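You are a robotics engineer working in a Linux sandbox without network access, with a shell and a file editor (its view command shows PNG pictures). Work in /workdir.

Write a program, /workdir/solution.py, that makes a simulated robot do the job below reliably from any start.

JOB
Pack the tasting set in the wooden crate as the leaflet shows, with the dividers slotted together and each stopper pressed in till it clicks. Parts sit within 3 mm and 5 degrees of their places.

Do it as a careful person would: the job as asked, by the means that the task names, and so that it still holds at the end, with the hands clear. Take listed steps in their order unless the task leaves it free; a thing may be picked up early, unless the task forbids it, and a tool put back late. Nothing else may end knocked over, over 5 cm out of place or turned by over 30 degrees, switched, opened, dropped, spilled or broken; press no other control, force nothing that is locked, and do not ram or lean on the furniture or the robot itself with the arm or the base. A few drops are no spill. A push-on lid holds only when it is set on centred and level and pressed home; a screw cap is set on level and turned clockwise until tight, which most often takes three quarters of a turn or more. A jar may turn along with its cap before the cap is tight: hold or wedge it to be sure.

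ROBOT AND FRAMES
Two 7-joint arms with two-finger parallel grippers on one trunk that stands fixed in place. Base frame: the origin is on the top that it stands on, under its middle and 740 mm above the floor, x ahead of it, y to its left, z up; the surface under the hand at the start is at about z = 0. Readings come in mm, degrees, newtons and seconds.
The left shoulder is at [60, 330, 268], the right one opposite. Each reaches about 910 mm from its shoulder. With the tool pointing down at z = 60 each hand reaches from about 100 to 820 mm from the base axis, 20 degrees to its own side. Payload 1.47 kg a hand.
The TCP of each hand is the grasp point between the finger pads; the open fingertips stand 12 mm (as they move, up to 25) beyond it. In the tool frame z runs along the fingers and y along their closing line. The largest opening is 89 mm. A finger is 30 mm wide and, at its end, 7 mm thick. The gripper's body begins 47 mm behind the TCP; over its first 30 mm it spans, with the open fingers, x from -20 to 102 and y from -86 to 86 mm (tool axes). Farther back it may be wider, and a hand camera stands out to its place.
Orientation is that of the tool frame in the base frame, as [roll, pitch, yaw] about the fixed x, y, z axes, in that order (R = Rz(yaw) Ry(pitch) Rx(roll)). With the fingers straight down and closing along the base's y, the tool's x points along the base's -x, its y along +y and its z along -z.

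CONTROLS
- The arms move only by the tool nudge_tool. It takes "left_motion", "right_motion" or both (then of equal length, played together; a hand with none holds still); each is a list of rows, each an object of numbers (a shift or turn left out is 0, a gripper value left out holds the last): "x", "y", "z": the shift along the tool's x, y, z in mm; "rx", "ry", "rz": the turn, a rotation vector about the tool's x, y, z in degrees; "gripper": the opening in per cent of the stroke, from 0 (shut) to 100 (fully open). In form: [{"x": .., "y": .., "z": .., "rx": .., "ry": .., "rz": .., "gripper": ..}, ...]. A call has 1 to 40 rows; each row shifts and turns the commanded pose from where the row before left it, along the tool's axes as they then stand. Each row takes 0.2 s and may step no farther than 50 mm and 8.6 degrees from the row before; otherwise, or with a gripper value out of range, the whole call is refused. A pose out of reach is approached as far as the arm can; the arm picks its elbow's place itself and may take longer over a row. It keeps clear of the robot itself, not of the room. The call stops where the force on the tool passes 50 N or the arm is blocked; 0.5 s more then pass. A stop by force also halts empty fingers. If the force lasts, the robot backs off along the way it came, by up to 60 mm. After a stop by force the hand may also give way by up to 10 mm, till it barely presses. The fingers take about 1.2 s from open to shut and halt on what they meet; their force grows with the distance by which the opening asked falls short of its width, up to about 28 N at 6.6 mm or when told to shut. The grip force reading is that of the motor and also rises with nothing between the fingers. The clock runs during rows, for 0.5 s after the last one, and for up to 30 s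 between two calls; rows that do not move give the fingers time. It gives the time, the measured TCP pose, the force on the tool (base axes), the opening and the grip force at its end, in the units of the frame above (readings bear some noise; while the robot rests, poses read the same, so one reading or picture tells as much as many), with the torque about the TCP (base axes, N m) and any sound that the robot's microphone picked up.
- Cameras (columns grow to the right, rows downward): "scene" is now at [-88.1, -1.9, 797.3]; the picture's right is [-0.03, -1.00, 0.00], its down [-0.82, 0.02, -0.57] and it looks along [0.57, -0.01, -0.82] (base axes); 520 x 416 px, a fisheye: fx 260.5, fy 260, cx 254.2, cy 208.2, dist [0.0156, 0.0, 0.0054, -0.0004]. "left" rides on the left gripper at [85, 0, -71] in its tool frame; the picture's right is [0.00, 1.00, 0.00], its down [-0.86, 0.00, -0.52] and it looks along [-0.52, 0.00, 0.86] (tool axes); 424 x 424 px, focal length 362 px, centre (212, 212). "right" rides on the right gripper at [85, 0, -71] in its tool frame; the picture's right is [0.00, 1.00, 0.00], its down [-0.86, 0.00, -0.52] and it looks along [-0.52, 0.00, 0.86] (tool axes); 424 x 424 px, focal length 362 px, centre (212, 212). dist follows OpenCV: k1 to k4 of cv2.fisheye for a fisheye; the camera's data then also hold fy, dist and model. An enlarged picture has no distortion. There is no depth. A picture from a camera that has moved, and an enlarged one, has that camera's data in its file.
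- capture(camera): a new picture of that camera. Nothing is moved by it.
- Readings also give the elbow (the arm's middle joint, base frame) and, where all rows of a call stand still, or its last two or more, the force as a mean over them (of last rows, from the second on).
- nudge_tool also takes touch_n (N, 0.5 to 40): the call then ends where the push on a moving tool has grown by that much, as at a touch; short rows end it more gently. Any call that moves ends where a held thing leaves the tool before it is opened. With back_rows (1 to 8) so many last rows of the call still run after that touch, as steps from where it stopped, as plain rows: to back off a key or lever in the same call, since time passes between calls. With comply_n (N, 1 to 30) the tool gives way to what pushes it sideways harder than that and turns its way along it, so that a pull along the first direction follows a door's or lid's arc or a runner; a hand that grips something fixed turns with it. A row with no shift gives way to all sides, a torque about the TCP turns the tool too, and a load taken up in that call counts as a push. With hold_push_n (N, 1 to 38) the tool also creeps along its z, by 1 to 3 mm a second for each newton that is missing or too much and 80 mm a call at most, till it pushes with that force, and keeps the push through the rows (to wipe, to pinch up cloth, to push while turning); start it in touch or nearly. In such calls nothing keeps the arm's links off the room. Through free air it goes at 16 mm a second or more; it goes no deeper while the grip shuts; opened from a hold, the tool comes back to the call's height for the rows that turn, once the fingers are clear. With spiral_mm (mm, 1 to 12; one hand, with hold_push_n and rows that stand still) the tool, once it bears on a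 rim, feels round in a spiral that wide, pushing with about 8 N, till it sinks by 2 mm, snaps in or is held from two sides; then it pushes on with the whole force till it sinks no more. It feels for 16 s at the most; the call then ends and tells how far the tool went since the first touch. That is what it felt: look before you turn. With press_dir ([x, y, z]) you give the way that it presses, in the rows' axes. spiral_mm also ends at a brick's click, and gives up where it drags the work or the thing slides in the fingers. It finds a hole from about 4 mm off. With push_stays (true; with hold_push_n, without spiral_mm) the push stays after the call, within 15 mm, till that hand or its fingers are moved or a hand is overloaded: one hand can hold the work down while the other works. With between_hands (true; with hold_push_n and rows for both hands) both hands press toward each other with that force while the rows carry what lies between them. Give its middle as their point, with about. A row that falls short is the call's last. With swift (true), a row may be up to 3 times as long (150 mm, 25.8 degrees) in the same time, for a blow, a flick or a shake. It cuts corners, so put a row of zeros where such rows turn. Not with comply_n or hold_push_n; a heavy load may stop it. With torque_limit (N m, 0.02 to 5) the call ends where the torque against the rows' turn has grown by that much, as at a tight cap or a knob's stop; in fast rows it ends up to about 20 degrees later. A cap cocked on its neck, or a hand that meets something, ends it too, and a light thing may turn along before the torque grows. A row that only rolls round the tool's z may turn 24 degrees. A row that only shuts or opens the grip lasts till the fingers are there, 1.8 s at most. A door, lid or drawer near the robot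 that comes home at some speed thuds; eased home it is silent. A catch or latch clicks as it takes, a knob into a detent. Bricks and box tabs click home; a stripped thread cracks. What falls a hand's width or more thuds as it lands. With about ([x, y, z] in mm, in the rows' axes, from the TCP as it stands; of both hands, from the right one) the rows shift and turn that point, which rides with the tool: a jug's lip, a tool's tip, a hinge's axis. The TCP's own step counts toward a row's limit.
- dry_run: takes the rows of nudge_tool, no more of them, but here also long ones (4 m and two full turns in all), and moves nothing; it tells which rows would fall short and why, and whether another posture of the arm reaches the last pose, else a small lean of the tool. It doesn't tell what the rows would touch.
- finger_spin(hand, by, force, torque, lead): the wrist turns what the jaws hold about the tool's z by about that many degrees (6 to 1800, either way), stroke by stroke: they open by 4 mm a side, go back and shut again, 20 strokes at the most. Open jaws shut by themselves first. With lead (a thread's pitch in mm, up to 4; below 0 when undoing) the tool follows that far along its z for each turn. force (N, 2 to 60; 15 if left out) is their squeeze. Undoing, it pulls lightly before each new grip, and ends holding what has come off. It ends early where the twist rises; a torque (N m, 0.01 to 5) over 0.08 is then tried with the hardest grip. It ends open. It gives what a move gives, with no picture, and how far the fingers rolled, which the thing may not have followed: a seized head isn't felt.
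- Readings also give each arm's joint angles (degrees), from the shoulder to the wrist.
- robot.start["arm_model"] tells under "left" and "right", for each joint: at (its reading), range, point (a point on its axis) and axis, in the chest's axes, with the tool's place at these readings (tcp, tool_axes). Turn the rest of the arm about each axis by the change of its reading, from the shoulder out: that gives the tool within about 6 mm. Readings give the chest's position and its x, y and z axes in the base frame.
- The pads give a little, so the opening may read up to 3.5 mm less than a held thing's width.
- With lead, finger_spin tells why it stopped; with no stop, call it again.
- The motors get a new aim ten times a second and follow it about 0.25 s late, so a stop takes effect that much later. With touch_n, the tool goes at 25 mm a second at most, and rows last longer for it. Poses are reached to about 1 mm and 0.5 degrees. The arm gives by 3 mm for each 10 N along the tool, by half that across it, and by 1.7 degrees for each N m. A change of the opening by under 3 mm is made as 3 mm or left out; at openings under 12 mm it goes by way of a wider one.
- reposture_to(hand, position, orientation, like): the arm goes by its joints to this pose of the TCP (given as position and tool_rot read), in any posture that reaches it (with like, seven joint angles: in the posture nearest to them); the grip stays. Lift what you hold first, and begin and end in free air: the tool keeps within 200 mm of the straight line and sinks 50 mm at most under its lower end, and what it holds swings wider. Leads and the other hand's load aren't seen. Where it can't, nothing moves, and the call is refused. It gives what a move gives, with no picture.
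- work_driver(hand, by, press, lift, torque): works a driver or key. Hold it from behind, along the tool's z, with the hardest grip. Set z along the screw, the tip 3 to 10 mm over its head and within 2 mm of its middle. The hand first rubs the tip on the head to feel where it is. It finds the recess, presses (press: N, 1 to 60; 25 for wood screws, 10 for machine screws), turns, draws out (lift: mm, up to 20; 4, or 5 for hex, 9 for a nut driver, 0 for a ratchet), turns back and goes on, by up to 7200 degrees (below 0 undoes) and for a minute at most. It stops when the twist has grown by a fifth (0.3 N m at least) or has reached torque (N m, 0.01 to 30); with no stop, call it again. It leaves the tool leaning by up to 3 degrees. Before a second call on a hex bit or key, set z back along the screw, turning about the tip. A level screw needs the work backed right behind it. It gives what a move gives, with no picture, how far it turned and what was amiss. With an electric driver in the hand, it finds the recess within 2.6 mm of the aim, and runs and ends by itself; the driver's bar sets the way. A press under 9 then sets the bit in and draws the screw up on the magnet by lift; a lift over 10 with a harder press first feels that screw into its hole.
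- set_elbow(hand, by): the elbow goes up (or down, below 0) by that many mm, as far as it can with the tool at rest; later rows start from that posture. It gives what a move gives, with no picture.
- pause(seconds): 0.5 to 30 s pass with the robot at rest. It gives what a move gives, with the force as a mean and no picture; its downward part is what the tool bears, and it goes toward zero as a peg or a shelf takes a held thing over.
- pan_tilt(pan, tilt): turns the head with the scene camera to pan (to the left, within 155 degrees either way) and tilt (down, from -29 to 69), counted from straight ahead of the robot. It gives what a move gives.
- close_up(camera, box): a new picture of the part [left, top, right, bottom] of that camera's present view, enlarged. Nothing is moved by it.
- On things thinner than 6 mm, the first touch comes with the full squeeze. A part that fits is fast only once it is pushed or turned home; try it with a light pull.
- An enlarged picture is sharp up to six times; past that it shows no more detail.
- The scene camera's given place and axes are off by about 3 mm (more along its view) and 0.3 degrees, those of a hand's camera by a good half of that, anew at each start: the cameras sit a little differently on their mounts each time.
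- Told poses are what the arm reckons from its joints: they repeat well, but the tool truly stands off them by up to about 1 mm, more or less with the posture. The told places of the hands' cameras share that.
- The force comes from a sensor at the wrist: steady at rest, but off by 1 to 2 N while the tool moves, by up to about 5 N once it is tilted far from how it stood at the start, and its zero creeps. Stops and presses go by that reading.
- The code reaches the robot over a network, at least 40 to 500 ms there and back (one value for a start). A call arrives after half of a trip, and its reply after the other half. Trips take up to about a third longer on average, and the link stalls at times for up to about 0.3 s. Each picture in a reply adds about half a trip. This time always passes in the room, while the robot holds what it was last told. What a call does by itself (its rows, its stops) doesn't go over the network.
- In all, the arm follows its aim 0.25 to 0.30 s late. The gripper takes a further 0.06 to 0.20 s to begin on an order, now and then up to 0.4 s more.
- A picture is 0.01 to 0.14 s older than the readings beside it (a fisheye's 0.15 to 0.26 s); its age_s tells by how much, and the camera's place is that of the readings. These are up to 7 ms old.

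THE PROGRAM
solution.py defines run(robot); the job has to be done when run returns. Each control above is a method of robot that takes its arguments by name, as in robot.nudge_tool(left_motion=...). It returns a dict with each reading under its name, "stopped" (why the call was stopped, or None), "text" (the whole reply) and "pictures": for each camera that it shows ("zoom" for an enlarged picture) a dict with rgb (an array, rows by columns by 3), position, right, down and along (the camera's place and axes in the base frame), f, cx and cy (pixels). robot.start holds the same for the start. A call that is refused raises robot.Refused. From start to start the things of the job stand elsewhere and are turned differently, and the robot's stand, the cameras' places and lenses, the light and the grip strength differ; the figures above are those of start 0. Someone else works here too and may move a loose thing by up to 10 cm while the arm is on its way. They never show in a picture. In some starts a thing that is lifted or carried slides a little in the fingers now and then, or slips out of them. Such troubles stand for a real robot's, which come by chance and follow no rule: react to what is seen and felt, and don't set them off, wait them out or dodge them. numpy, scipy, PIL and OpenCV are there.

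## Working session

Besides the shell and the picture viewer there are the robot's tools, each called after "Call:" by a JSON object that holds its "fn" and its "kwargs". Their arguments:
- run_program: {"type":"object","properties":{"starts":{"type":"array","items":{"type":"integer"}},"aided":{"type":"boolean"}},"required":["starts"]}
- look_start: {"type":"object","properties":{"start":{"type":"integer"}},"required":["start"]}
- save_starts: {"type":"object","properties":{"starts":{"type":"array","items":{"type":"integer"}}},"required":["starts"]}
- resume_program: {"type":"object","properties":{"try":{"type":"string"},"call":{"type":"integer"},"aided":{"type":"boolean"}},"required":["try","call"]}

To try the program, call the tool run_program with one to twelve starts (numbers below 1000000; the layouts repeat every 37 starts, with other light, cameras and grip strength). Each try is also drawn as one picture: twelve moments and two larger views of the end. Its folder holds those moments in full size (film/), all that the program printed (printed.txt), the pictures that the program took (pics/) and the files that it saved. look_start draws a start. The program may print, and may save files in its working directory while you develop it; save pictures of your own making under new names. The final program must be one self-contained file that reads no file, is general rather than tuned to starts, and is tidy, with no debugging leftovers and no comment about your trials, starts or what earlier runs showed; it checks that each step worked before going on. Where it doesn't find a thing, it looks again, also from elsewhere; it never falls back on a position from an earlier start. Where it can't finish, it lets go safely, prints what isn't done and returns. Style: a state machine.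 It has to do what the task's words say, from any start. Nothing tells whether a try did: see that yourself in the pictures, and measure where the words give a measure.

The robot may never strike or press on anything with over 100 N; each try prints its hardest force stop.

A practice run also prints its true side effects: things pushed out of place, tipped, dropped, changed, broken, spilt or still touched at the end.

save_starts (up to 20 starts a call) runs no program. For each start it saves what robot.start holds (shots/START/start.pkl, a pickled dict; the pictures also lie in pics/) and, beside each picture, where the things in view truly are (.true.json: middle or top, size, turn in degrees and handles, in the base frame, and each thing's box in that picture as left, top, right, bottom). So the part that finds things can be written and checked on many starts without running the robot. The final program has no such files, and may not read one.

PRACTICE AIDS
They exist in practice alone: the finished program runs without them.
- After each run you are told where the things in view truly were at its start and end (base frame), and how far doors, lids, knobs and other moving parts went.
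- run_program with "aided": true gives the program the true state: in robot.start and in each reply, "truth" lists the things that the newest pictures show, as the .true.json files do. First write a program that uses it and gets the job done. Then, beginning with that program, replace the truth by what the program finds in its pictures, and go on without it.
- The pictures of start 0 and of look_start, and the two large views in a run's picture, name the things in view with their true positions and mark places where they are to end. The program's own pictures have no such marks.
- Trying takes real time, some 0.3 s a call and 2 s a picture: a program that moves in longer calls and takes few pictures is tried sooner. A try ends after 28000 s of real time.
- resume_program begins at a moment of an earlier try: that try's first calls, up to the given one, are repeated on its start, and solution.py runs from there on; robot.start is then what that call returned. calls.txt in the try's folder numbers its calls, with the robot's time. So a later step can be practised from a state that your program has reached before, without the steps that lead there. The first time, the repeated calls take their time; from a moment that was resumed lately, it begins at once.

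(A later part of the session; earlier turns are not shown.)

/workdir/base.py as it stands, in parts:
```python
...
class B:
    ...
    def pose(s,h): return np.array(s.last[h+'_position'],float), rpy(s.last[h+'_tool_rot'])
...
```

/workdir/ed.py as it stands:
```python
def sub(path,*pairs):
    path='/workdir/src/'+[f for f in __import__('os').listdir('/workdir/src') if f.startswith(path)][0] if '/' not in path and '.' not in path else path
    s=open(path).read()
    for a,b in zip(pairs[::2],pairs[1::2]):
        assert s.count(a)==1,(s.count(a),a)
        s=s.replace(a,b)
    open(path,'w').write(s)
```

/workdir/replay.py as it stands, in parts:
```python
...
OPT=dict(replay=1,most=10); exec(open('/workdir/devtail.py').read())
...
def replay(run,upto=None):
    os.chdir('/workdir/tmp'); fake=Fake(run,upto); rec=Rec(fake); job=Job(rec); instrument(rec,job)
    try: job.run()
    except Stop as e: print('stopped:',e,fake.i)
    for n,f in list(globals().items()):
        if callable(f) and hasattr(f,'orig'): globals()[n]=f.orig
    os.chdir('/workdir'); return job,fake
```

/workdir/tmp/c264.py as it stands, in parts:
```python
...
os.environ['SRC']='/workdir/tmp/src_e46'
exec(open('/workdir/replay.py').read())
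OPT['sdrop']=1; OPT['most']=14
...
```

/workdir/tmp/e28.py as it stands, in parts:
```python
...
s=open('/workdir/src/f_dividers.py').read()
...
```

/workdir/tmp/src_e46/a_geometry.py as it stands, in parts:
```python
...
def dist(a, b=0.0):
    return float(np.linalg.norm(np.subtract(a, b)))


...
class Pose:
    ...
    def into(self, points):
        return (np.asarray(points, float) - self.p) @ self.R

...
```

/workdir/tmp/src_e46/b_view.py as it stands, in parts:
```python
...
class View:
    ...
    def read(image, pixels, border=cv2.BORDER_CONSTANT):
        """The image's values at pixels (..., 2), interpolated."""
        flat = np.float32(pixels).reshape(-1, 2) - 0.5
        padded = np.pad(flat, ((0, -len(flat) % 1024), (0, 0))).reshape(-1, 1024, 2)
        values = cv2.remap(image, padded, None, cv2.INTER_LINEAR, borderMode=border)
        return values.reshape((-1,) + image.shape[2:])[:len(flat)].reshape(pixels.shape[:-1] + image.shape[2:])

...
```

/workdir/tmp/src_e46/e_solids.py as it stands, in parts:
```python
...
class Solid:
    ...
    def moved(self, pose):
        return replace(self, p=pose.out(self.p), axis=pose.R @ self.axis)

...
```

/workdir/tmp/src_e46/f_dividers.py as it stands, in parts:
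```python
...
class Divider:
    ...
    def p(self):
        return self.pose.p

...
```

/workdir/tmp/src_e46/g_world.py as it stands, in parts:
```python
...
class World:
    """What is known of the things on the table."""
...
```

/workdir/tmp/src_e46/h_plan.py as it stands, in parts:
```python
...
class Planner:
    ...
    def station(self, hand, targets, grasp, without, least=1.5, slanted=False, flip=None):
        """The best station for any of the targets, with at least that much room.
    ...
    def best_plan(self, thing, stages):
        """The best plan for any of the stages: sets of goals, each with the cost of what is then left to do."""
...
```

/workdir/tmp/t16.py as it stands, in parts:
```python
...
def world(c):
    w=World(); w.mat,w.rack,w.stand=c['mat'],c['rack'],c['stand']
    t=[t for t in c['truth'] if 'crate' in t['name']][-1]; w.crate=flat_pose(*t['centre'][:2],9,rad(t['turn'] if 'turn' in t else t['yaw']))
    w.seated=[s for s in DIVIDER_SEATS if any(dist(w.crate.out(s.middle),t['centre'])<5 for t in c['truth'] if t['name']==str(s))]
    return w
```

```bash
cd /workdir; grep -v "STATE\|crate \|lower\|gap\|shift" runs/050_start264/log.txt | awk -F/ '($1+0>=728)||($1+0==0 && NR>150)' | cut -c1-190 | head -170
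```

```text
728/1106   offset green bottle [-1.2  0. ] q0.54 err [-0.5 -0.6 -0.5] tilt 0
728/1106   plan stopper [219.2  35.4  20.7] ax [-0.05, -0.9, 0.44] right b45 w24 c3/9/11 lean 19/45 way [0. 0. 1.] to stopper [306.3 215.3 120. ] ax [0.0, 0.0, 1.0]
735/1115   fit track stopper [219.9  35.1  20.7] ax [0.06, -0.9, 0.44] moved [ 0.7 -0.2  0. ] 6deg q0.42 
751/1135   UNSEEN orange bottle 1 views q0.00
766/1157   offset orange bottle [ 0.4 -0.1] q0.66 err [-0.9  0.4 -0.5] tilt 0
779/1175    ['heard: snap']
785/1182   offset orange bottle [-1.2  0.2] q0.66 err [-1.4  1.  -0.5] tilt 0
785/1182   plan green glass [355.8 -42.1  39. ] ax [0.0, 0.0, 1.0] right b0 w44 c0/1/4 lean 0/0 way [0. 0. 1.] to green glass [363.1 159.6  46. ] ax [0.0, 0.0, 1.0]
791/1188   fit track green glass [357.  -41.9  39. ] ax [0.0, 0.0, 1.0] moved [1.1 0.2 0. ] 0deg q0.67 err [-0.   0.1  0. ] tilt 0
816/1219   offset green glass [-0.9 -0.5] q0.57 err [0.1 0.5 0. ] tilt 0
816/1219   plan orange glass [443.  -42.5  39. ] ax [0.0, 0.0, 1.0] right b0 w44 c0/0/9 lean 0/0 way [0. 0. 1.] to orange glass [306.6 160.   46. ] ax [0.0, 0.0, 1.0]
821/1223   fit track orange glass [444.3 -41.9  39. ] ax [0.0, 0.0, 1.0] moved [1.3 0.7 0. ] 0deg q0.51 err [0.3 0.1 0. ] tilt 0
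838/1249 DROP orange glass at [371.1 135.9] [([358.0, 103.0, 45.0], 0)]
838/1249 TROUBLE carry dropped
844/1261   REPOSTURE right
846/1261   mat [353.4 129.6] q0.35
850/1275   drift right [-20.  -2.  11.  -0.   9.   0. -12.] [-48. -49.   1. 137.  -4.  87.  43.]
874/1308   identify 8 views; unseen [('glass', 'orange')]
874/1308   UNSEEN orange glass 8 views q0.21
874/1308   UNSEEN orange glass 8 views q0.18
874/1308   UNSEEN orange glass 8 views q0.17
898/1352   identify 13 views; unseen [('glass', 'orange')]
898/1352   plan orange glass [358.9 101.5  45. ] ax [0.0, 0.0, 1.0] right b0 w44 c0/6/9 lean 0/0 way [0. 0. 1.] to orange glass [305.8 159.1  46. ] ax [0.0, 0.0, 1.0]
904/1362   fit track orange glass [358.2 102.2  45. ] ax [0.0, 0.0, 1.0] moved [-0.7  0.7  0. ] 0deg q0.48 err [ 0.2 -0.8  0. ] tilt 0
929/1392   offset orange glass [-0.8  0.4] q0.52 err [-0.3 -0.4  0. ] tilt 0
929/1392   plan blue glass [268.9 -42.   39. ] ax [0.0, 0.0, 1.0] right b0 w44 c0/1/5 lean 0/0 way [0. 0. 1.] to blue glass [420.3 158.1  46. ] ax [0.0, 0.0, 1.0]
935/1398   fit track blue glass [270. -42.  39.] ax [0.0, 0.0, 1.0] moved [1.1 0.  0. ] 0deg q0.62 err [-0.  0.  0.] tilt 0
957/1426   offset blue glass [0.2 0.1] q0.58 err [-0.1 -0.3  0. ] tilt 0
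957/1426   plan blue glass [ 356.1 -106.1   39. ] ax [0.0, 0.0, 1.0] right b0 w44 c0/1/4 lean 0/0 way [0. 0. 1.] to blue glass [420.5 100.9  46. ] ax [0.0, 0.0, 1.0]
964/1434   fit track blue glass [ 357.4 -106.1   39. ] ax [0.0, 0.0, 1.0] moved [ 1.3 -0.   0. ] 0deg q0.60 err [ 0.4 -0.1  0. ] tilt 0
990/1466   offset blue glass [-0.6  0.3] q0.60 err [-0.3 -0.4 -0. ] tilt 0
990/1466   plan green glass [ 443.5 -106.3   39. ] ax [0.0, 0.0, 1.0] right b0 w44 c0/0/8 lean 0/0 way [0. 0. 1.] to green glass [363.4 101.3  46. ] ax [0.0, 0.0, 1.0]
996/1471   fit track green glass [ 444.2 -106.1   39. ] ax [0.0, 0.0, 1.0] moved [0.7 0.2 0. ] 0deg q0.67 err [ 0.2 -0.1  0. ] tilt 0
1010/1493 DROP green glass at [282.1  43. ] [([363.0, 160.0, 45.0], 0), ([312.0, 43.0, 68.0], 51)]
1010/1493 TROUBLE carry dropped
1016/1505   drift right [ 70.  -9. -60.  -1. -15.   2.  12.] [ -78.   -8.    0.  105.    0.   82. -108.]
1017/1507   REPOSTURE right
1019/1507   mat [353.3 129.5] q0.35
1024/1522   drift right [-20.  -1.  11.  -0.  10.   0. -12.] [-48. -49.   1. 137.  -4.  87.  43.]
1041/1547   drift right [-30.  -4.  18.  -0.  16.   1. -18.] [ 49. -44.   2. 136.  -6.  82.  51.]
1047/1554   drift right [ 26.  -3. -16.  -0. -16.   1.  16.] [-21. -49.  -1. 141.   4.  76. -22.]
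1048/1554   identify 8 views; unseen [] 
1063/1582   identify 11 views; unseen [] 
1063/1582   plan green glass [310.9  44.2  75.4] ax [0.87, -0.03, 0.5] right b0 w44 c0/20/8 lean 60/0 way [0. 0. 1.] to green glass [362.5 101.5  46. ] ax [0.0, 0.0, 1.0]
1069/1603   fit track green glass [310.9  43.3  75.4] ax [0.87, 0.03, 0.5] moved [-0.  -0.8  0. ] 3deg q0.40 err [-1.1  0.3  7.4] tilt 51
1102/1640   UNSEEN green glass 1 views q0.59
1102/1640   plan blue glass [ 443.4 -170.4   39. ] ax [0.0, 0.0, 1.0] right b0 w44 c0/0/4 lean 0/0 way [0. 0. 1.] to blue glass [420.9  44.8  46. ] ax [0.0, 0.0, 1.0]
1108/1646   fit track blue glass [ 444.3 -170.    39. ] ax [0.0, 0.0, 1.0] moved [0.9 0.4 0. ] 0deg q0.61 err [ 0.3 -0.   0. ] tilt 0
1129/1672   offset blue glass [-0.9  0.4] q0.64 err [0.3 0.2 0. ] tilt 0
1129/1672   plan orange glass [ 431.7 -237.6   39. ] ax [0.0, 0.0, 1.0] right b0 w44 c0/0/8 lean 0/0 way [0. 0. 1.] to orange glass [307.2 101.8  46. ] ax [0.0, 0.0, 1.0]
1135/1677   fit track orange glass [ 433.2 -237.2   39. ] ax [0.0, 0.0, 1.0] moved [1.5 0.5 0. ] 0deg q0.57 err [ 126.2 -397.2   -6. ] tilt 0
1162/1714   offset orange glass [-0.4  0.4] q0.51 err [ -0.  -57.1   0. ] tilt 0
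1162/1714   plan green glass [ 108.9 -214.9   30. ] ax [0.0, 0.0, 1.0] right b-30 w44 c1/10/6 lean 30/30 way [0. 0. 1.] to green glass [ 290. -115.   40.] ax [0.0, 0.0, 1.0]
1168/1723   fit track green glass [ 110.3 -214.3   30. ] ax [0.0, 0.0, 1.0] moved [1.4 0.6 0. ] 0deg q0.60 err [0.3 0.7 0. ] tilt 0
1191/1755   plan green glass [ 290. -115.   39.] ax [0.0, 0.0, 1.0] right b0 w44 c0/4/8 lean 0/0 way [0. 0. 1.] to green glass [363.2  45.2  46. ] ax [0.0, 0.0, 1.0]
1198/1761   fit track green glass [ 289.9 -115.9   39. ] ax [0.0, 0.0, 1.0] moved [-0.1 -0.9  0. ] 0deg q0.69 err [-0.1  0.1  0. ] tilt 0
1219/1787   offset green glass [-0.5 -0.8] q0.62 err [ 0.1 -0.8  0. ] tilt 0
1219/1787   plan orange glass [ 157.2 -100.8   20.3] ax [-0.99, -0.06, 0.09] right b45 w43 c1/17/12 lean 40/45 way [0. 0. 1.] to orange glass [ 530. -310.   31.] ax [0.0, 0.0, 1.0]
1219/1787   NO ROUTE [362.4  44.2 157.3] [ 148.6 -101.4  100.7]
1219/1787   NO ROUTE [362.4  44.2 157.3] [ 148.6 -101.4  100.7]
1222/1794   REPOSTURE right
1222/1794   NO ROUTE [362.   44.2 290.1] [ 148.6 -101.4  100.7]
1222/1794   NO ROUTE [362.   44.2 290.1] [ 148.6 -101.4  100.7]
1222/1794   NO WAY [ 148.6 -101.4  100.7]
1227/1805   drift right [ 71. -10. -60.  -0. -16.   2.  13.] [ -78.   -8.    0.  105.    0.   82. -108.]
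1228/1808   REPOSTURE right
1228/1808   plan orange glass [ 157.2 -100.8   20.3] ax [-0.99, -0.06, 0.09] right b-45 w43 c1/19/12 lean 40/45 way [0. 0. 1.] to orange glass [ 530. -310.   31.] ax [0.0, 0.0, 1.0]
1228/1808   NO ROUTE [ 149.8 -759.3  349.6] [ 148.6 -101.4  100.7]
1228/1808   NO ROUTE [ 149.8 -759.3  349.6] [ 148.6 -101.4  100.7]
1229/1814   NO ROUTE [ 149.7 -759.3  349.8] [ 148.6 -101.4  100.7]
1229/1814   NO ROUTE [ 149.7 -759.3  349.8] [ 148.6 -101.4  100.7]
1229/1814   NO WAY [ 148.6 -101.4  100.7]
1234/1820   plan orange glass [ 157.2 -100.8   20.3] ax [-0.99, -0.06, 0.09] left b60 w42 c1/8/18 lean 25/60 way [0. 0. 1.] to orange glass [ 530. -310.   31.] ax [0.0, 0.0, 1.0]
1246/1844   fit track orange glass [ 158.  -101.2   20.3] ax [-0.99, -0.05, 0.09] moved [ 0.8 -0.3  0. ] 1deg q0.60 err [-149.  -261.2  -24.7] tilt 0
1268/1886   plan orange glass [ 530. -310.   30.] ax [0.0, 0.0, 1.0] right b0 w44 c0/1/10 lean 0/0 way [0. 0. 1.] to orange glass [305.9  45.1  46. ] ax [0.0, 0.0, 1.0]
1274/1906   REPOSTURE left
1280/1914   fit track orange glass [ 530.2 -309.7   30. ] ax [0.0, 0.0, 1.0] moved [0.2 0.3 0. ] 0deg q0.56 err [ 223.2 -469.7  -15. ] tilt 0
1300/1944 DROP orange glass at [418.5 176. ] [([307.0, 160.0, 45.0], 0)]
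1300/1944 TROUBLE carry dropped
1308/1961   REPOSTURE right
1310/1961   mat [353.4 129.6] q0.36
1334/2002   drift right [-29.  -4.  18.  -0.  15.   1. -17.] [ 49. -44.   2. 136.  -6.  82.  51.]
1339/2008   drift right [ 27.  -3. -16.  -0. -17.   1.  17.] [-21. -49.  -1. 141.   4.  76. -22.]
1340/2008   identify 8 views; unseen [] 
      orange glass [428.2 181.5  93.3] ax [-0.08, -0.1, -0.99] q0.51 err [121.2  21.5  48.3] tilt 0
1340/2008   plan orange glass [428.2 181.5  93.3] ax [-0.08, -0.1, -0.99] right b-120 w42 c1/19/8 lean 54/34 way [0. 0. 1.] to orange glass [ 290. -115.   30.] ax [-0.71, 0.71, 0.07]
1347/2024   fit track orange glass [432.3 185.2  93.3] ax [-0.08, -0.1, -0.99] moved [4.1 3.7 0. ] 0deg q0.32 err [125.3  25.2  48.3] tilt 0
1348/2024   fit track orange glass [429.  185.3  93.3] ax [-0.08, -0.1, -0.99] moved [0.8 3.9 0. ] 0deg q0.35 err [122.   25.3  48.3] tilt 0
1348/2024 TROUBLE take the orange glass isn't seen where it was
1357/2042   REPOSTURE right
1359/2042   mat [353.3 129.6] q0.36
1363/2056   drift right [-19.  -2.  11.  -0.  10.   0. -12.] [-48. -49.   1. 137.  -4.  87.  43.]
1393/2096   identify 8 views; unseen []
1393/2096   plan orange glass [428.1 181.6  93.3] ax [-0.08, -0.1, -0.99] right b-120 w42 c1/23/8 lean 58/34 way [0. 0. 1.] to orange glass [ 290. -115.   30.] ax [-0.71, 0.71, 0.07]
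1400/2111   fit track orange glass [428.8 177.2  93.3] ax [-0.08, -0.1, -0.99] moved [ 0.7 -4.4  0. ] 0deg q0.33 err [121.8  17.2  48.3] tilt 0
1401/2111   fit track orange glass [429.3 184.8  93.3] ax [-0.08, -0.1, -0.99] moved [1.2 3.3 0. ] 0deg q0.33 err [122.3  24.8  48.3] tilt 0
1401/2111 TROUBLE take the orange glass isn't seen where it was
1409/2131   REPOSTURE right
1411/2131   mat [353.3 129.6] q0.36
1444/2183   identify 8 views; unseen []
1444/2183   plan orange glass [428.1 181.3  93.3] ax [-0.08, -0.1, -0.99] right b-105 w42 c1/26/5 lean 68/19 way [0. 0. 1.] to orange glass [ 335. -205.   30.] ax [-0.0, -1.0, 0.07]
1451/2200   fit track orange glass [425.  188.7  93.3] ax [-0.08, -0.1, -0.99] moved [-3.1  7.4  0. ] 0deg q0.37 err [118.   28.7  48.3] tilt 0
1452/2200   fit track orange glass [432.1 180.5  93.3] ax [-0.08, -0.1, -0.99] moved [ 4.  -0.8  0. ] 0deg q0.38 err [125.1  20.5  48.3] tilt 0
1452/2200 TROUBLE take the orange glass isn't seen where it was
1459/2215   drift right [ 71. -10. -61.  -1. -15.   2.  13.] [ -78.   -8.    0.  105.    0.   82. -108.]
1460/2218   REPOSTURE right
1462/2218   mat [353.3 129.6] q0.36
1486/2259   drift right [-29.  -4.  18.  -0.  15.   1. -17.] [ 49. -44.   2. 136.  -6.  82.  51.]
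1490/2264   drift right [ 26.  -3. -16.  -0. -16.   1.  17.] [-21. -49.  -1. 141.   4.  76. -22.]
1491/2264   identify 8 views; unseen []
1491/2264   plan orange glass [427.8 181.5  93.3] ax [-0.08, -0.1, -0.99] right b135 w42 c1/16/15 lean 39/49 way [0. 0. 1.] to orange glass [ 410. -130.   30.] ax [0.0, 1.0, 0.07]
1497/2278   fit track orange glass [417.8 194.   93.3] ax [-0.08, -0.1, -0.99] moved [-10.1  12.5   0. ] 0deg q0.53 err [110.8  34.   48.3] tilt 0
1502/2281   fit track orange glass [417.7 200.5  93.3] ax [-0.08, -0.1, -0.99] moved [-0.1  6.6  0. ] 0deg q0.48 err [110.7  40.5  48.3] tilt 0
1540/2347   identify 3 views; unseen [] 
      orange glass [ 414.1 -145.    29.5] ax [0.05, -1.0, 0.06] q0.62 err [ 107.1 -305.   -15.5] tilt 0
1540/2347   plan orange glass [ 414.1 -145.    29.5] ax [0.05, -1.0, 0.06] right b45 w43 c1/11/11 lean 42/45 way [0. 0. 1.] to orange glass [ 530. -310.   31.] ax [0.0, 0.0, 1.0]
1545/2355   fit track orange glass [ 413.8 -143.8   29.5] ax [0.06, -1.0, 0.06] moved [-0.3  1.2  0. ] 1deg q0.57 err [ 106.8 -303.8  -15.5] tilt 0
1564/2385   plan orange glass [ 530. -310.   30.] ax [0.0, 0.0, 1.0] right b0 w44 c0/4/9 lean 0/0 way [0. 0. 1.] to orange glass [304.9  44.7  46. ] ax [0.0, 0.0, 1.0]
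1569/2390   fit track orange glass [ 529.7 -311.3   30. ] ax [0.0, 0.0, 1.0] moved [-0.3 -1.3  0. ] 0deg q0.51 err [ 222.7 -471.3  -15. ] tilt 0
1592/2423   offset orange glass [0.7 0.9] q0.52 err [   0.  -115.3    0. ] tilt 0
1610/2449   offset orange bottle [-0.5  0.2] q0.52 err [ 0.3  0.8 -0.5] tilt 0
1610/2449   offset blue bottle [-0.9 -0.1] q0.50 err [ 1.   1.4 -0.5] tilt 0
1610/2449   offset green bottle [-1.5  0.2] q0.53 err [ 0.4  1.4 -0.5] tilt 0
1610/2449   offset green glass [-0.5 -1. ] q0.50 err [0.7 0.4 0. ] tilt 0
1610/2449   offset orange glass [-0.2  0.2] q0.42 err [1.  0.4 0. ] tilt 0
1610/2449   offset blue glass [ 0.5 -0.3] q0.54 err [0.4 0.9 0. ] tilt 0
1610/2449   offset blue glass [-0.1 -0.2] q0.54 err [ 0.2  0.6 -0. ] tilt 0
1610/2449   UNSEEN green glass 3 views q0.52
1610/2449   offset blue glass [-0.4  0.5] q0.55 err [0.5 0.9 0. ] tilt 0
1610/2449   offset orange glass [-0.8  0.3] q0.43 err [  0.7 -56.    0. ] tilt 0
1610/2449   offset green glass [ 0.1 -0.9] q0.54 err [ 1.1 -0.2  0. ] tilt 0
1610/2449   offset orange glass [ 1.3 -0.3] q0.47 err [  -0.3 -115.     0. ] tilt 0
1615/2462   drift right [-93.  39. 113.  -2. -29.   8.  24.] [ -78.   -8.    0.  105.    0.   82. -108.]
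1616/2465   REPOSTURE right
1618/2465   mat [353.3 129.5] q0.37
1651/2517   identify 8 views; unseen [] 
      green glass [369.2  94.7  45. ] ax [0.0, 0.0, 1.0] q0.48 err [-0.8  0.7  0. ] tilt 0
1651/2517   plan green glass [362.1 101.6  45. ] ax [0.0, 0.0, 1.0] None
1651/2517   plan green glass [362.1 101.6  45. ] ax [0.0, 0.0, 1.0] None
1651/2517   plan green glass [362.1 101.6  45. ] ax [0.0, 0.0, 1.0] None
1651/2517   plan green glass [362.1 101.6  45. ] ax [0.0, 0.0, 1.0] None
1667/2549   offset orange bottle [-0.6  0.3] q0.48 err [-0.5  0.7 -0.5] tilt 0
1667/2549   offset blue bottle [-1.2 -0.3] q0.51 err [-0.1  1.7 -0.5] tilt 0
1667/2549   offset green bottle [-1.8  0.1] q0.50 err [-0.7  1.6 -0.5] tilt 0
1667/2549   offset green glass [-1.3 -0.7] q0.51 err [0.1 1.1 0. ] tilt 0
1667/2549   offset orange glass [-1.2 -0.2] q0.43 err [-0.3  1.3  0. ] tilt 0
1667/2549   offset blue glass [ 0.2 -0.3] q0.53 err [-0.4  1.2  0. ] tilt 0
1667/2549   offset blue glass [-1.2 -0.5] q0.52 err [-0.9  1.6 -0. ] tilt 0
1667/2549   offset blue glass [-0.2  0.7] q0.52 err [-0.   0.7  0. ] tilt 0
1667/2549   offset orange glass [-0.4 -0.1] q0.43 err [ -0.5 -56.5   0. ] tilt 0
1667/2549   offset green glass [-0.3 -1.4] q0.52 err [-0.1  0.1  0. ] tilt 0
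1667/2549   offset orange glass [0.9 0.6] q0.47 err [  -0.2 -114.8    0. ] tilt 0
1667/2549   UNSEEN green glass 3 views q0.50
1674/2572   REPOSTURE right
1676/2572   mat [353.3 129.6] q0.37
1681/2586   drift right [-20.  -2.  11.  -0.  10.   0. -12.] [-48. -49.   1. 137.  -4.  87.  43.]
1708/2623   drift right [ 20.  -2. -12.   0. -12.   0.  12.] [-21. -49.  -1. 141.   4.  76. -22.]
1709/2623   identify 8 views; unseen [] 
      green glass [374.9  91.5  97.2] ax [-0.27, 0.13, -0.96] q0.49 err [ 4.9 -2.5 52.2] tilt 0
1709/2623   plan green bottle [363.3 215.3  62.5] ax [0.0, 0.0, 1.0] right b0 w23 c0/4/4 lean 0/0 way [0. 0. 1.] to green bottle [363.3 215.3  62.5] ax [0.0, 0.0, 1.0]
1716/2634   offset green bottle [-0.8  0.5] q0.47 err [ 0.7 -0.5 -0.5] tilt 0
1716/2634   plan green glass [374.9  91.5  97.2] ax [-0.27, 0.13, -0.96] right b-120 w42 c1/12/8 lean 44/34 way [0. 0. 1.] to green glass [ 335. -205.   30.] ax [-0.71, -0.71, 0.07]
1722/2650   fit track green glass [377.1  91.5  97.2] ax [-0.27, 0.13, -0.96] moved [ 2.2 -0.   0. ] 0deg q0.56 err [ 7.1 -2.5 52.2] tilt 0
1726/2659 TROUBLE take the fingers didn't get hold of the green glass
1738/2683   REPOSTURE right
1740/2683   mat [353.3 129.6] q0.37
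1769/2731   identify 8 views; unseen [] 
      green glass [368.2  94.1  45. ] ax [0.0, 0.0, 1.0] q0.49 err [-1.8  0.1  0. ] tilt 0
1786/2758   offset orange bottle [-0.7  0.4] q0.48 err [-0.2  0.4 -0.5] tilt 0
1786/2758   offset blue bottle [-1.3 -0.3] q0.51 err [ 0.2  1.3 -0.5] tilt 0
```

```bash
cd /workdir && grep -v "STATE\|crate \|lower\|gap\|shift\|drift\|REPOS\|mat \|offset" runs/050_start267/log.txt | awk '/DROP blue/{f=1} f' | cut -c1-190 | head -150
```

```text
1110/1629 DROP blue glass at [345.7 -22.8] [([366.0, -4.0, 45.0], 0), ([357.0, -156.0, 39.0], 0)]
1110/1629 TROUBLE carry dropped
1153/1697   identify 8 views; unseen [('glass', 'blue')]
1153/1697   UNSEEN blue glass 8 views q0.25
1153/1697   UNSEEN blue glass 8 views q0.23
1153/1697   UNSEEN blue glass 8 views q0.23
1179/1740   identify 13 views; unseen [('glass', 'blue')]
1179/1740   plan blue glass [365.3  -3.3  45. ] ax [0.0, 0.0, 1.0] right b0 w44 c0/6/8 lean 0/0 way [0. 0. 1.] to blue glass [424.1 110.3  46. ] ax [0.0, 0.0, 1.0]
1186/1751   fit track blue glass [366.1  -2.9  45. ] ax [0.0, 0.0, 1.0] moved [0.8 0.3 0. ] 0deg q0.55 err [0.1 1.1 0. ] tilt 0
1214/1783   plan blue glass [ 357.2 -155.5   39. ] ax [0.0, 0.0, 1.0] right b0 w44 c0/1/4 lean 0/0 way [0. 0. 1.] to blue glass [422.5  52.7  46. ] ax [0.0, 0.0, 1.0]
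1220/1789   fit track blue glass [ 357.3 -154.9   39. ] ax [0.0, 0.0, 1.0] moved [0.  0.6 0. ] 0deg q0.57 err [0.3 1.1 0. ] tilt 0
1234/1809 DROP blue glass at [373.2 -14.6] [([424.0, 109.0, 45.0], 0), ([372.0, -11.0, 45.0], 0)]
1234/1809 TROUBLE carry dropped
1273/1870   identify 8 views; unseen [('glass', 'blue')]
1273/1870   UNSEEN blue glass 8 views q0.23
1273/1870   UNSEEN blue glass 8 views q0.22
1298/1913   identify 13 views; unseen [('glass', 'blue')]
1298/1913   plan blue glass [370.2  -9.9  45. ] ax [0.0, 0.0, 1.0] right b0 w44 c0/6/2 lean 0/0 way [0. 0. 1.] to blue glass [423.8  53.3  46. ] ax [0.0, 0.0, 1.0]
1305/1922   fit track blue glass [371.5  -9.6  45. ] ax [0.0, 0.0, 1.0] moved [1.2 0.3 0. ] 0deg q0.56 err [-0.5  1.4  0. ] tilt 0
1330/1951   plan green glass [ 475.9 -156.2   39. ] ax [0.0, 0.0, 1.0] right b0 w44 c0/0/8 lean 0/0 way [0. 0. 1.] to green glass [365.7  53.2  46. ] ax [0.0, 0.0, 1.0]
1336/1956   fit track green glass [ 475.2 -155.7   39. ] ax [0.0, 0.0, 1.0] moved [-0.7  0.5  0. ] 0deg q0.64 err [0.2 1.3 0. ] tilt 0
1363/1986   plan orange glass [ 357.5 -219.8   39. ] ax [0.0, 0.0, 1.0] right b0 w44 c0/0/5 lean 0/0 way [0. 0. 1.] to orange glass [308.8  53.7  46. ] ax [0.0, 0.0, 1.0]
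1370/1993   fit track orange glass [ 356.3 -218.7   39. ] ax [0.0, 0.0, 1.0] moved [-1.2  1.1  0. ] 0deg q0.62 err [  47.3 -327.7   -6. ] tilt 0
1396/2023   plan blue glass [ 444.9 -243.7   39. ] ax [0.0, 0.0, 1.0] right b0 w44 c0/1/4 lean 0/0 way [0. 0. 1.] to blue glass [422.5  -4.4  46. ] ax [0.0, 0.0, 1.0]
1402/2029   fit track blue glass [ 443.4 -242.8   39. ] ax [0.0, 0.0, 1.0] moved [-1.5  0.9  0. ] 0deg q0.58 err [-0.6  1.2  0. ] tilt 0
1418/2051 DROP blue glass at [414.3  35.4] [([424.0, 109.0, 45.0], 0), ([423.0, 53.0, 45.0], 0), ([361.0, -8.0, 45.0], 180)]
1418/2051 TROUBLE carry dropped
1456/2111   identify 8 views; unseen [] 
      blue glass [360.3  -9.2  45. ] ax [0.0, 0.0, 1.0] q0.38 err [-0.7 -1.2  0. ] tilt 180
1471/2138   identify 11 views; unseen [] 
      blue glass [364.4  -6.8  45. ] ax [0.0, 0.0, 1.0] q0.34 err [3.4 1.2 0. ] tilt 180
1471/2138   plan blue glass [364.4  -6.8  45. ] ax [0.0, 0.0, 1.0] right b0 w44 c0/9/4 lean 0/0 way [0. 0. 1.] to blue glass [423.5  -3.8  46. ] ax [0.0, 0.0, 1.0]
1476/2143   fit track blue glass [364.6  -5.8  45. ] ax [0.0, 0.0, 1.0] moved [0.2 1.  0. ] 0deg q0.33 err [3.6 2.2 0. ] tilt 180
1477/2143   fit track blue glass [365.8  -9.5  45. ] ax [0.0, 0.0, 1.0] moved [ 1.5 -2.7  0. ] 0deg q0.31 err [ 4.8 -1.5  0. ] tilt 180
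1477/2143 TROUBLE take the blue glass isn't seen where it was
1521/2214   identify 8 views; unseen [] 
      blue glass [358.2  -8.2  45. ] ax [0.0, 0.0, 1.0] q0.38 err [-2.8 -0.2  0. ] tilt 180
1535/2245   identify 11 views; unseen [] 
      blue glass [363.6  -8.   45. ] ax [0.0, 0.0, 1.0] q0.34 err [ 2.6 -0.   0. ] tilt 180
1535/2245   plan blue glass [363.6  -8.   45. ] ax [0.0, 0.0, 1.0] right b0 w44 c0/9/4 lean 0/0 way [0. 0. 1.] to blue glass [423.3  -3.7  46. ] ax [0.0, 0.0, 1.0]
1541/2251   fit track blue glass [363.7  -5.1  45. ] ax [0.0, 0.0, 1.0] moved [0.  2.9 0. ] 0deg q0.33 err [2.7 2.9 0. ] tilt 180
1542/2251   fit track blue glass [358.8 -10.3  45. ] ax [0.0, 0.0, 1.0] moved [-4.8 -2.3  0. ] 0deg q0.30 err [-2.2 -2.3  0. ] tilt 180
1542/2251 TROUBLE take the blue glass isn't seen where it was
1585/2322   identify 8 views; unseen [] 
      blue glass [358.7  -8.3  45. ] ax [0.0, 0.0, 1.0] q0.40 err [-2.3 -0.3  0. ] tilt 180
1601/2354   identify 11 views; unseen [] 
      blue glass [358.6  -7.8  40.7] ax [0.17, 0.0, 0.98] q0.38 err [-2.4  0.2 -4.3] tilt 180
1601/2354   plan green glass [  99.4 -209.    30. ] ax [0.0, 0.0, 1.0] right b30 w44 c1/10/7 lean 30/30 way [0. 0. 1.] to green glass [ 260. -130.   40.] ax [0.0, 0.0, 1.0]
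1608/2366   fit track green glass [  98.4 -209.8   30. ] ax [0.0, 0.0, 1.0] moved [-1.  -0.8  0. ] 0deg q0.70 err [ 0.4 -0.8  0. ] tilt 0
1631/2396   plan green glass [ 260. -130.   39.] ax [0.0, 0.0, 1.0] right b0 w44 c0/5/3 lean 0/0 way [0. 0. 1.] to green glass [ 560. -280.   31.] ax [0.0, 0.0, 1.0]
1636/2405   fit track green glass [ 259.5 -129.3   39. ] ax [0.0, 0.0, 1.0] moved [-0.5  0.7  0. ] 0deg q0.59 err [-0.5 -0.3  0. ] tilt 0
1657/2434   plan green glass [ 560. -280.   30.] ax [0.0, 0.0, 1.0] right b0 w44 c0/0/0 lean 0/0 way [0. 0. 1.] to green glass [ 560. -280.   31.] ax [0.0, 0.0, 1.0]
1662/2439   fit track green glass [ 559.6 -280.4   30. ] ax [0.0, 0.0, 1.0] moved [-0.4 -0.4  0. ] 0deg q0.58 err [-0.4 -0.4  0. ] tilt 0
1684/2468   plan green glass [ 560. -280.   30.] ax [0.0, 0.0, 1.0] right b0 w44 c0/0/0 lean 0/0 way [0. 0. 1.] to green glass [ 560. -280.   31.] ax [0.0, 0.0, 1.0]
1689/2474   fit track green glass [ 559.4 -280.5   30. ] ax [0.0, 0.0, 1.0] moved [-0.6 -0.5  0. ] 0deg q0.58 err [-0.6 -0.5  0. ] tilt 0
1705/2496   plan green glass [ 560. -280.   30.] ax [0.0, 0.0, 1.0] right b0 w44 c0/0/0 lean 0/0 way [0. 0. 1.] to green glass [ 560. -280.   31.] ax [0.0, 0.0, 1.0]
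1710/2501   fit track green glass [ 560.3 -280.3   30. ] ax [0.0, 0.0, 1.0] moved [ 0.3 -0.3  0. ] 0deg q0.58 err [ 0.3 -0.3  0. ] tilt 0
1728/2526   plan green glass [ 560. -280.   30.] ax [0.0, 0.0, 1.0] right b0 w44 c0/0/0 lean 0/0 way [0. 0. 1.] to green glass [ 560. -280.   31.] ax [0.0, 0.0, 1.0]
1733/2532   fit track green glass [ 559.7 -280.3   30. ] ax [0.0, 0.0, 1.0] moved [-0.3 -0.3  0. ] 0deg q0.59 err [-0.3 -0.3  0. ] tilt 0
1736/2539 TROUBLE take stopped in row 5 (right hand): the held thing left the tool; the commanded pose is now the measured one
1782/2611   identify 8 views; unseen [] 
      blue glass [355.1  -8.5  40.1] ax [0.25, 0.03, 0.97] q0.45 err [-5.9 -0.5 -4.9] tilt 180 
      green glass [ 519.  -278.8   22.8] ax [-0.93, -0.0, 0.36] q0.59 err [ 0.   1.2 -2.2] tilt 74
1798/2639   identify 11 views; unseen [] 
      blue glass [357.3  -6.3  40.4] ax [0.21, -0.01, 0.98] q0.39 err [-3.7  1.7 -4.6] tilt 180
1798/2639   plan blue glass [357.3  -6.3  40.4] ax [0.21, -0.01, 0.98] None
1798/2639   plan orange glass [ 143.4 -127.4   17.9] ax [-1.0, -0.01, 0.05] right b45 w44 c2/17/11 lean 42/45 way [0. 0. 1.] to orange glass [ 335. -205.   40.] ax [0.0, 0.0, 1.0]
1798/2639   NO ROUTE [285.3 -67.  206.2] [ 107.5 -127.7  101.1]
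1798/2639   NO ROUTE [285.3 -67.  206.2] [ 107.5 -127.7  101.1]
1801/2650   NO ROUTE [285.4 -66.9 290.3] [ 107.5 -127.7  101.1]
1801/2650   NO ROUTE [285.4 -66.9 290.3] [ 107.5 -127.7  101.1]
1801/2650   NO WAY [ 107.5 -127.7  101.1]
1807/2664   plan blue glass [357.3  -6.3  40.4] ax [0.21, -0.01, 0.98] None
1807/2664   plan orange glass [ 143.4 -127.4   17.9] ax [-1.0, -0.01, 0.05] right b-45 w44 c2/19/12 lean 42/45 way [0. 0. 1.] to orange glass [ 425. -160.   40.] ax [0.0, 0.0, 1.0]
1807/2664   NO ROUTE [ 150.5 -759.8  349.9] [ 107.5 -127.7  101.1]
1807/2664   NO ROUTE [ 150.5 -759.8  349.9] [ 107.5 -127.7  101.1]
1808/2672   NO ROUTE [ 150.4 -759.7  350.2] [ 107.5 -127.7  101.1]
1808/2672   NO ROUTE [ 150.4 -759.7  350.2] [ 107.5 -127.7  101.1]
1808/2672   NO WAY [ 107.5 -127.7  101.1]
1811/2676   plan blue glass [357.3  -6.3  40.4] ax [0.21, -0.01, 0.98] None
1811/2676   plan orange glass [ 143.4 -127.4   17.9] ax [-1.0, -0.01, 0.05] right b105 w42 c1/10/5 lean 18/19 way [0. 0. 1.] to orange glass [ 425. -160.   30.] ax [-0.71, 0.71, 0.07]
1818/2696   fit track orange glass [ 144.1 -127.1   17.9] ax [-0.99, 0.14, 0.05] moved [0.7 0.3 0. ] 8deg q0.04 err [-164.9 -236.1  -27.1] tilt 0
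1819/2696   fit track orange glass [ 141.  -123.2   17.9] ax [-0.99, -0.12, 0.05] moved [-2.4  4.2  0. ] 7deg q0.03 err [-168.  -232.2  -27.1] tilt 0
1819/2696 TROUBLE take the orange glass isn't seen where it was
1859/2757   identify 8 views; unseen [] 
      blue glass [355.8  -7.1  40.2] ax [0.25, -0.03, 0.97] q0.45 err [-5.2  0.9 -4.8] tilt 180 
      orange glass [ 82.  -89.4  19.4] ax [-0.45, -0.89, 0.09] q0.57 err [-227.  -198.4  -25.6] tilt 0
1876/2786   identify 11 views; unseen [] 
      blue glass [357.6  -6.9  40.5] ax [0.2, 0.02, 0.98] q0.38 err [-3.4  1.1 -4.5] tilt 180
1876/2786   plan blue glass [357.6  -6.9  40.5] ax [0.2, 0.02, 0.98] None
1876/2786   plan orange glass [ 82.  -89.4  19.4] ax [-0.45, -0.89, 0.09] right b90 w42 c1/8/4 lean 5/4 way [0. 0. 1.] to orange glass [ 425. -160.   30.] ax [-0.71, 0.71, 0.07]
1882/2799   fit track orange glass [ 80.9 -89.5  19.4] ax [-0.45, -0.89, 0.09] moved [-1.1 -0.2  0. ] 0deg q0.53 err [-228.1 -198.5  -25.6] tilt 0
1916/2850   identify 3 views; unseen [] 
      orange glass [ 425.1 -159.8   27.5] ax [-0.7, 0.71, 0.1] q0.58 err [ 116.1 -268.8  -17.5] tilt 0
1916/2850   plan blue glass [357.6  -6.9  40.5] ax [0.2, 0.02, 0.98] None
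1916/2850   plan orange glass [ 425.1 -159.8   27.5] ax [-0.7, 0.71, 0.1] right b-45 w44 c2/10/11 lean 40/45 way [0. 0. 1.] to orange glass [ 425. -160.   40.] ax [0.0, 0.0, 1.0]
1921/2861   fit track orange glass [ 424.9 -159.6   27.5] ax [-0.7, 0.71, 0.1] moved [-0.2  0.2  0. ] 0deg q0.61 err [ 115.9 -268.6  -17.5] tilt 0
1941/2892   plan orange glass [ 425. -160.   39.] ax [0.0, 0.0, 1.0] right b0 w44 c0/4/11 lean 0/0 way [0. 0. 1.] to orange glass [309.6  -3.4  46. ] ax [0.0, 0.0, 1.0]
1946/2896   fit track orange glass [ 427.1 -161.9   39. ] ax [0.0, 0.0, 1.0] moved [ 2.1 -1.9  0. ] 0deg q0.63 err [ 118.1 -270.9   -6. ] tilt 0
1971/2927   plan blue glass [357.6  -6.9  40.5] ax [0.2, 0.02, 0.98] None
1971/2927   plan green glass [ 519.5 -278.8   22.8] ax [-0.93, -0.01, 0.36] right b-45 w44 c2/8/11 lean 24/45 way [0. 0. 1.] to green glass [ 425. -160.   40.] ax [0.0, 0.0, 1.0]
1976/2939   fit track green glass [ 517.7 -279.5   22.8] ax [-0.93, 0.0, 0.36] moved [-1.8 -0.8  0. ] 1deg q0.54 err [-1.3  0.5 -2.2] tilt 74
1996/2967   plan green glass [ 425. -160.   39.] ax [0.0, 0.0, 1.0] right b0 w44 c0/3/3 lean 0/0 way [0. 0. 1.] to green glass [ 425. -160.   40.] ax [0.0, 0.0, 1.0]
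2002/2977   fit track green glass [ 428.9 -164.9   39. ] ax [0.0, 0.0, 1.0] moved [ 3.9 -4.9  0. ] 0deg q0.65 err [-0.1  0.1  0. ] tilt 0
2026/3007   plan green glass [ 425. -160.   39.] ax [0.0, 0.0, 1.0] right b0 w44 c0/0/0 lean 0/0 way [0. 0. 1.] to green glass [ 425. -265.   40.] ax [0.0, 0.0, 1.0]
2031/3014   fit track green glass [ 425.8 -159.8   39. ] ax [0.0, 0.0, 1.0] moved [0.8 0.2 0. ] 0deg q0.64 err [-0.2 -0.8  0. ] tilt 0
2049/3038   plan green glass [ 425. -265.   39.] ax [0.0, 0.0, 1.0] right b0 w44 c0/0/0 lean 0/0 way [0. 0. 1.] to green glass [ 425. -265.   40.] ax [0.0, 0.0, 1.0]
2054/3044   fit track green glass [ 425.3 -265.3   39. ] ax [0.0, 0.0, 1.0] moved [ 0.3 -0.3  0. ] 0deg q0.64 err [ 0.3 -0.3  0. ] tilt 0
2072/3068   plan green glass [ 425. -265.   39.] ax [0.0, 0.0, 1.0] right b0 w44 c0/0/0 lean 0/0 way [0. 0. 1.] to green glass [ 425. -265.   40.] ax [0.0, 0.0, 1.0]
2077/3074   fit track green glass [ 424.6 -265.    39. ] ax [0.0, 0.0, 1.0] moved [-0.4 -0.   0. ] 0deg q0.64 err [ 0.6 -0.   0. ] tilt 0
2095/3098   plan green glass [ 425. -265.   39.] ax [0.0, 0.0, 1.0] right b0 w44 c0/0/0 lean 0/0 way [0. 0. 1.] to green glass [ 425. -265.   40.] ax [0.0, 0.0, 1.0]
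2100/3105   fit track green glass [ 425.  -265.3   39. ] ax [0.0, 0.0, 1.0] moved [-0.  -0.3  0. ] 0deg q0.63 err [-0.  -0.3  0. ] tilt 0
2118/3128   plan green glass [ 425. -265.   39.] ax [0.0, 0.0, 1.0] right b0 w44 c0/0/0 lean 0/0 way [0. 0. 1.] to green glass [ 425. -265.   40.] ax [0.0, 0.0, 1.0]
2123/3135   fit track green glass [ 425.8 -265.6   39. ] ax [0.0, 0.0, 1.0] moved [ 0.8 -0.6  0. ] 0deg q0.64 err [ 0.8 -0.6  0. ] tilt 0
2143/3160   plan green glass [ 425. -265.   39.] ax [0.0, 0.0, 1.0] right b0 w44 c0/0/0 lean 0/0 way [0. 0. 1.] to green glass [ 425. -265.   40.] ax [0.0, 0.0, 1.0]
2148/3167   fit track green glass [ 425.1 -265.1   39. ] ax [0.0, 0.0, 1.0] moved [ 0.1 -0.1  0. ] 0deg q0.64 err [ 0.1 -0.1  0. ] tilt 0
2151/3174 TROUBLE take stopped in row 5 (right hand): the held thing left the tool; the commanded pose is now the measured one
2196/3242   identify 8 views; unseen [] 
      blue glass [355.5  -7.2  40. ] ax [0.25, -0.02, 0.97] q0.45 err [-5.5  0.8 -5. ] tilt 180 
      green glass [ 427.3 -264.    39. ] ax [0.0, 0.0, 1.0] q0.55 err [1.3 0.  0. ] tilt 0
2212/3274   identify 11 views; unseen [] 
      blue glass [358.6  -6.7  40.7] ax [0.17, -0.01, 0.99] q0.38 err [-2.4  1.3 -4.3] tilt 180
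2212/3274   plan blue glass [358.6  -6.7  40.7] ax [0.17, -0.01, 0.99] None
2212/3274   plan green glass [ 427.3 -264.    39. ] ax [0.0, 0.0, 1.0] right b0 w44 c0/3/3 lean 0/0 way [0. 0. 1.] to green glass [ 425. -265.   40.] ax [0.0, 0.0, 1.0]
2219/3287   fit track green glass [ 425.5 -264.1   39. ] ax [0.0, 0.0, 1.0] moved [-1.8 -0.2  0. ] 0deg q0.54 err [-0.5 -0.1  0. ] tilt 0
2239/3313   plan blue glass [358.6  -6.7  40.7] ax [0.17, -0.01, 0.99] None
2239/3313   plan green glass [ 425. -265.   39.] ax [0.0, 0.0, 1.0] right b0 w44 c0/0/0 lean 0/0 way [0. 0. 1.] to green glass [ 425. -265.   40.] ax [0.0, 0.0, 1.0]
2245/3324   fit track green glass [ 424.9 -263.8   39. ] ax [0.0, 0.0, 1.0] moved [-0.1  1.2  0. ] 0deg q0.57 err [-1.1 -0.8  0. ] tilt 0
2264/3348   plan blue glass [358.6  -6.7  40.7] ax [0.17, -0.01, 0.99] None
2264/3348   plan green glass [ 425. -265.   39.] ax [0.0, 0.0, 1.0] right b0 w44 c0/0/0 lean 0/0 way [0. 0. 1.] to green glass [ 425. -265.   40.] ax [0.0, 0.0, 1.0]
2269/3357   fit track green glass [ 425.1 -264.9   39. ] ax [0.0, 0.0, 1.0] moved [0.1 0.1 0. ] 0deg q0.56 err [-0.9 -0.9  0. ] tilt 0
2285/3379   plan blue glass [358.6  -6.7  40.7] ax [0.17, -0.01, 0.99] None
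2285/3379   plan green glass [ 425. -265.   39.] ax [0.0, 0.0, 1.0] right b0 w44 c0/0/0 lean 0/0 way [0. 0. 1.] to green glass [ 425. -265.   40.] ax [0.0, 0.0, 1.0]
2290/3388   fit track green glass [ 424.7 -265.    39. ] ax [0.0, 0.0, 1.0] moved [-0.3  0.   0. ] 0deg q0.57 err [-1.3 -1.   0. ] tilt 0
2307/3411   plan blue glass [358.6  -6.7  40.7] ax [0.17, -0.01, 0.99] None
2307/3411   plan green glass [ 425. -265.   39.] ax [0.0, 0.0, 1.0] right b0 w44 c0/0/0 lean 0/0 way [0. 0. 1.] to green glass [ 425. -265.   40.] ax [0.0, 0.0, 1.0]
2312/3420   fit track green glass [ 425.3 -265.1   39. ] ax [0.0, 0.0, 1.0] moved [ 0.3 -0.1  0. ] 0deg q0.56 err [-0.7 -0.1  0. ] tilt 0
2332/3446   plan blue glass [358.6  -6.7  40.7] ax [0.17, -0.01, 0.99] None
2332/3446   plan green glass [ 425. -265.   39.] ax [0.0, 0.0, 1.0] right b0 w44 c0/0/0 lean 0/0 way [0. 0. 1.] to green glass [ 425. -265.   40.] ax [0.0, 0.0, 1.0]
2337/3455   fit track green glass [ 424.7 -264.5   39. ] ax [0.0, 0.0, 1.0] moved [-0.3  0.5  0. ] 0deg q0.56 err [-1.3 -0.5  0. ] tilt 0
2357/3481   plan blue glass [358.6  -6.7  40.7] ax [0.17, -0.01, 0.99] None
2357/3481   plan green glass [ 425. -265.   39.] ax [0.0, 0.0, 1.0] right b0 w44 c0/0/0 lean 0/0 way [0. 0. 1.] to green glass [ 425. -265.   40.] ax [0.0, 0.0, 1.0]
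2362/3490   fit track green glass [ 424.8 -265.3   39. ] ax [0.0, 0.0, 1.0] moved [-0.2 -0.3  0. ] 0deg q0.56 err [-1.2 -0.3  0. ] tilt 0
2380/3513   plan blue glass [358.6  -6.7  40.7] ax [0.17, -0.01, 0.99] None
2380/3513   plan green glass [ 425. -265.   39.] ax [0.0, 0.0, 1.0] right b0 w44 c0/0/0 lean 0/0 way [0. 0. 1.] to green glass [ 425. -265.   40.] ax [0.0, 0.0, 1.0]
2385/3523   fit track green glass [ 425.9 -264.7   39. ] ax [0.0, 0.0, 1.0] moved [0.9 0.3 0. ] 0deg q0.57 err [-1.1 -0.7  0. ] tilt 0
2405/3549   plan blue glass [358.6  -6.7  40.7] ax [0.17, -0.01, 0.99] None
2405/3549   plan green glass [ 425. -265.   39.] ax [0.0, 0.0, 1.0] right b0 w44 c0/0/0 lean 0/0 way [0. 0. 1.] to green glass [ 425. -265.   40.] ax [0.0, 0.0, 1.0]
2411/3559   fit track green glass [ 424.7 -264.5   39. ] ax [0.0, 0.0, 1.0] moved [-0.3  0.5  0. ] 0deg q0.55 err [-0.3 -0.5  0. ] tilt 0
2430/3584   plan blue glass [358.6  -6.7  40.7] ax [0.17, -0.01, 0.99] None
```

```bash
cd /workdir && cat > tmp/e48.py <<'EOF'
from ed import sub
sub('g','''AMPLE = 15.0        # more room than this makes no difference
''','''AMPLE = 15.0        # more room than this makes no difference
CELL_PLAY = 13.0    # no solid in a cell is farther than this from its middle
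''','''dist(thing.p[:2], without.p[:2]) > 8:''','''dist(thing.p[:2], without.p[:2]) > CELL_PLAY:''')
sub('j','''place.p[:2]) < 9:''','''place.p[:2]) < CELL_PLAY:''',
'''dist(world.crate.into(solid.p), place.p) < 10:''','''dist(world.crate.into(solid.p), place.p) < CELL_PLAY:''')
EOF
PYTHONPATH=. python3 tmp/e48.py; grep -n "sight_packed(" src/j_job.py; cat > tmp/c264b.py <<'EOF'
import os,sys,time
os.environ['SRC']='/workdir/tmp/src_e47'
exec(open('/workdir/replay.py').read())
OPT['sdrop']=1; OPT['most']=14
job,fake=replay('050_start264',1652)
w=job.world
src=open('/workdir/src/g_world.py').read(); ns=dict(globals()); exec(src,ns); World.room=ns['World'].room
for place,solid in w.packed.items():
    if dist(solid.p,place.p)>5:
        centred=place.moved(w.crate); s=solid.moved(w.crate); print(place,s.p,centred.p)
        plan=job.planner.best_plan(centred,[(0,[centred])]); print(plan and (plan.pick.pose.p,np.degrees(plan.pick.pose.yaw),plan.cost))
        job.hand='right'
        for aim in (s,centred):
            st=job.planner.station('right',[aim],plan.grasp,s,0.0); print(st and (st.pose.p,np.degrees(st.pose.yaw),st.cost))
EOF
rm -rf tmp/src_e47; cp -r src tmp/src_e47; cd tmp/src_e47 && sed -i 's/> CELL_PLAY:/> 8:/' g_world.py && sed -i 's/place.p\[:2\]) < CELL_PLAY/place.p[:2]) < 9/; s/place.p) < CELL_PLAY/place.p) < 10/' j_job.py && cd /workdir && time python3 tmp/c264b.py
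```

```text
345:    def sight_packed(self, views, place):
358:        self.world.packed[place] = self.sight_packed([view], place) or self.world.packed[place]
418:                seen = self.sight_packed(views, place)
877:            if seen := self.sight_packed(views, place):
Trouble in state carry: dropped
Trouble in state carry: dropped
Trouble in state carry: dropped
Trouble in state carry: dropped
Trouble in state take: the orange glass isn't seen where it was
Trouble in state take: the orange glass isn't seen where it was
Trouble in state take: the orange glass isn't seen where it was
stopped: end 1652
green glass [369.2  94.7  45. ] [362.1 101.6  45. ]
(array([362.1, 101.6,  86.2]), np.float64(134.55903648256623), np.float64(18.485891134976733))
(array([369.2,  94.7,  86.2]), np.float64(44.5590364825662), np.float64(10.060678315860216))
(array([362.1, 101.6,  86.2]), np.float64(134.55903648256623), np.float64(9.242945567488366))
real	2m32.406s
user	2m32.146s
sys	0m3.467s
```

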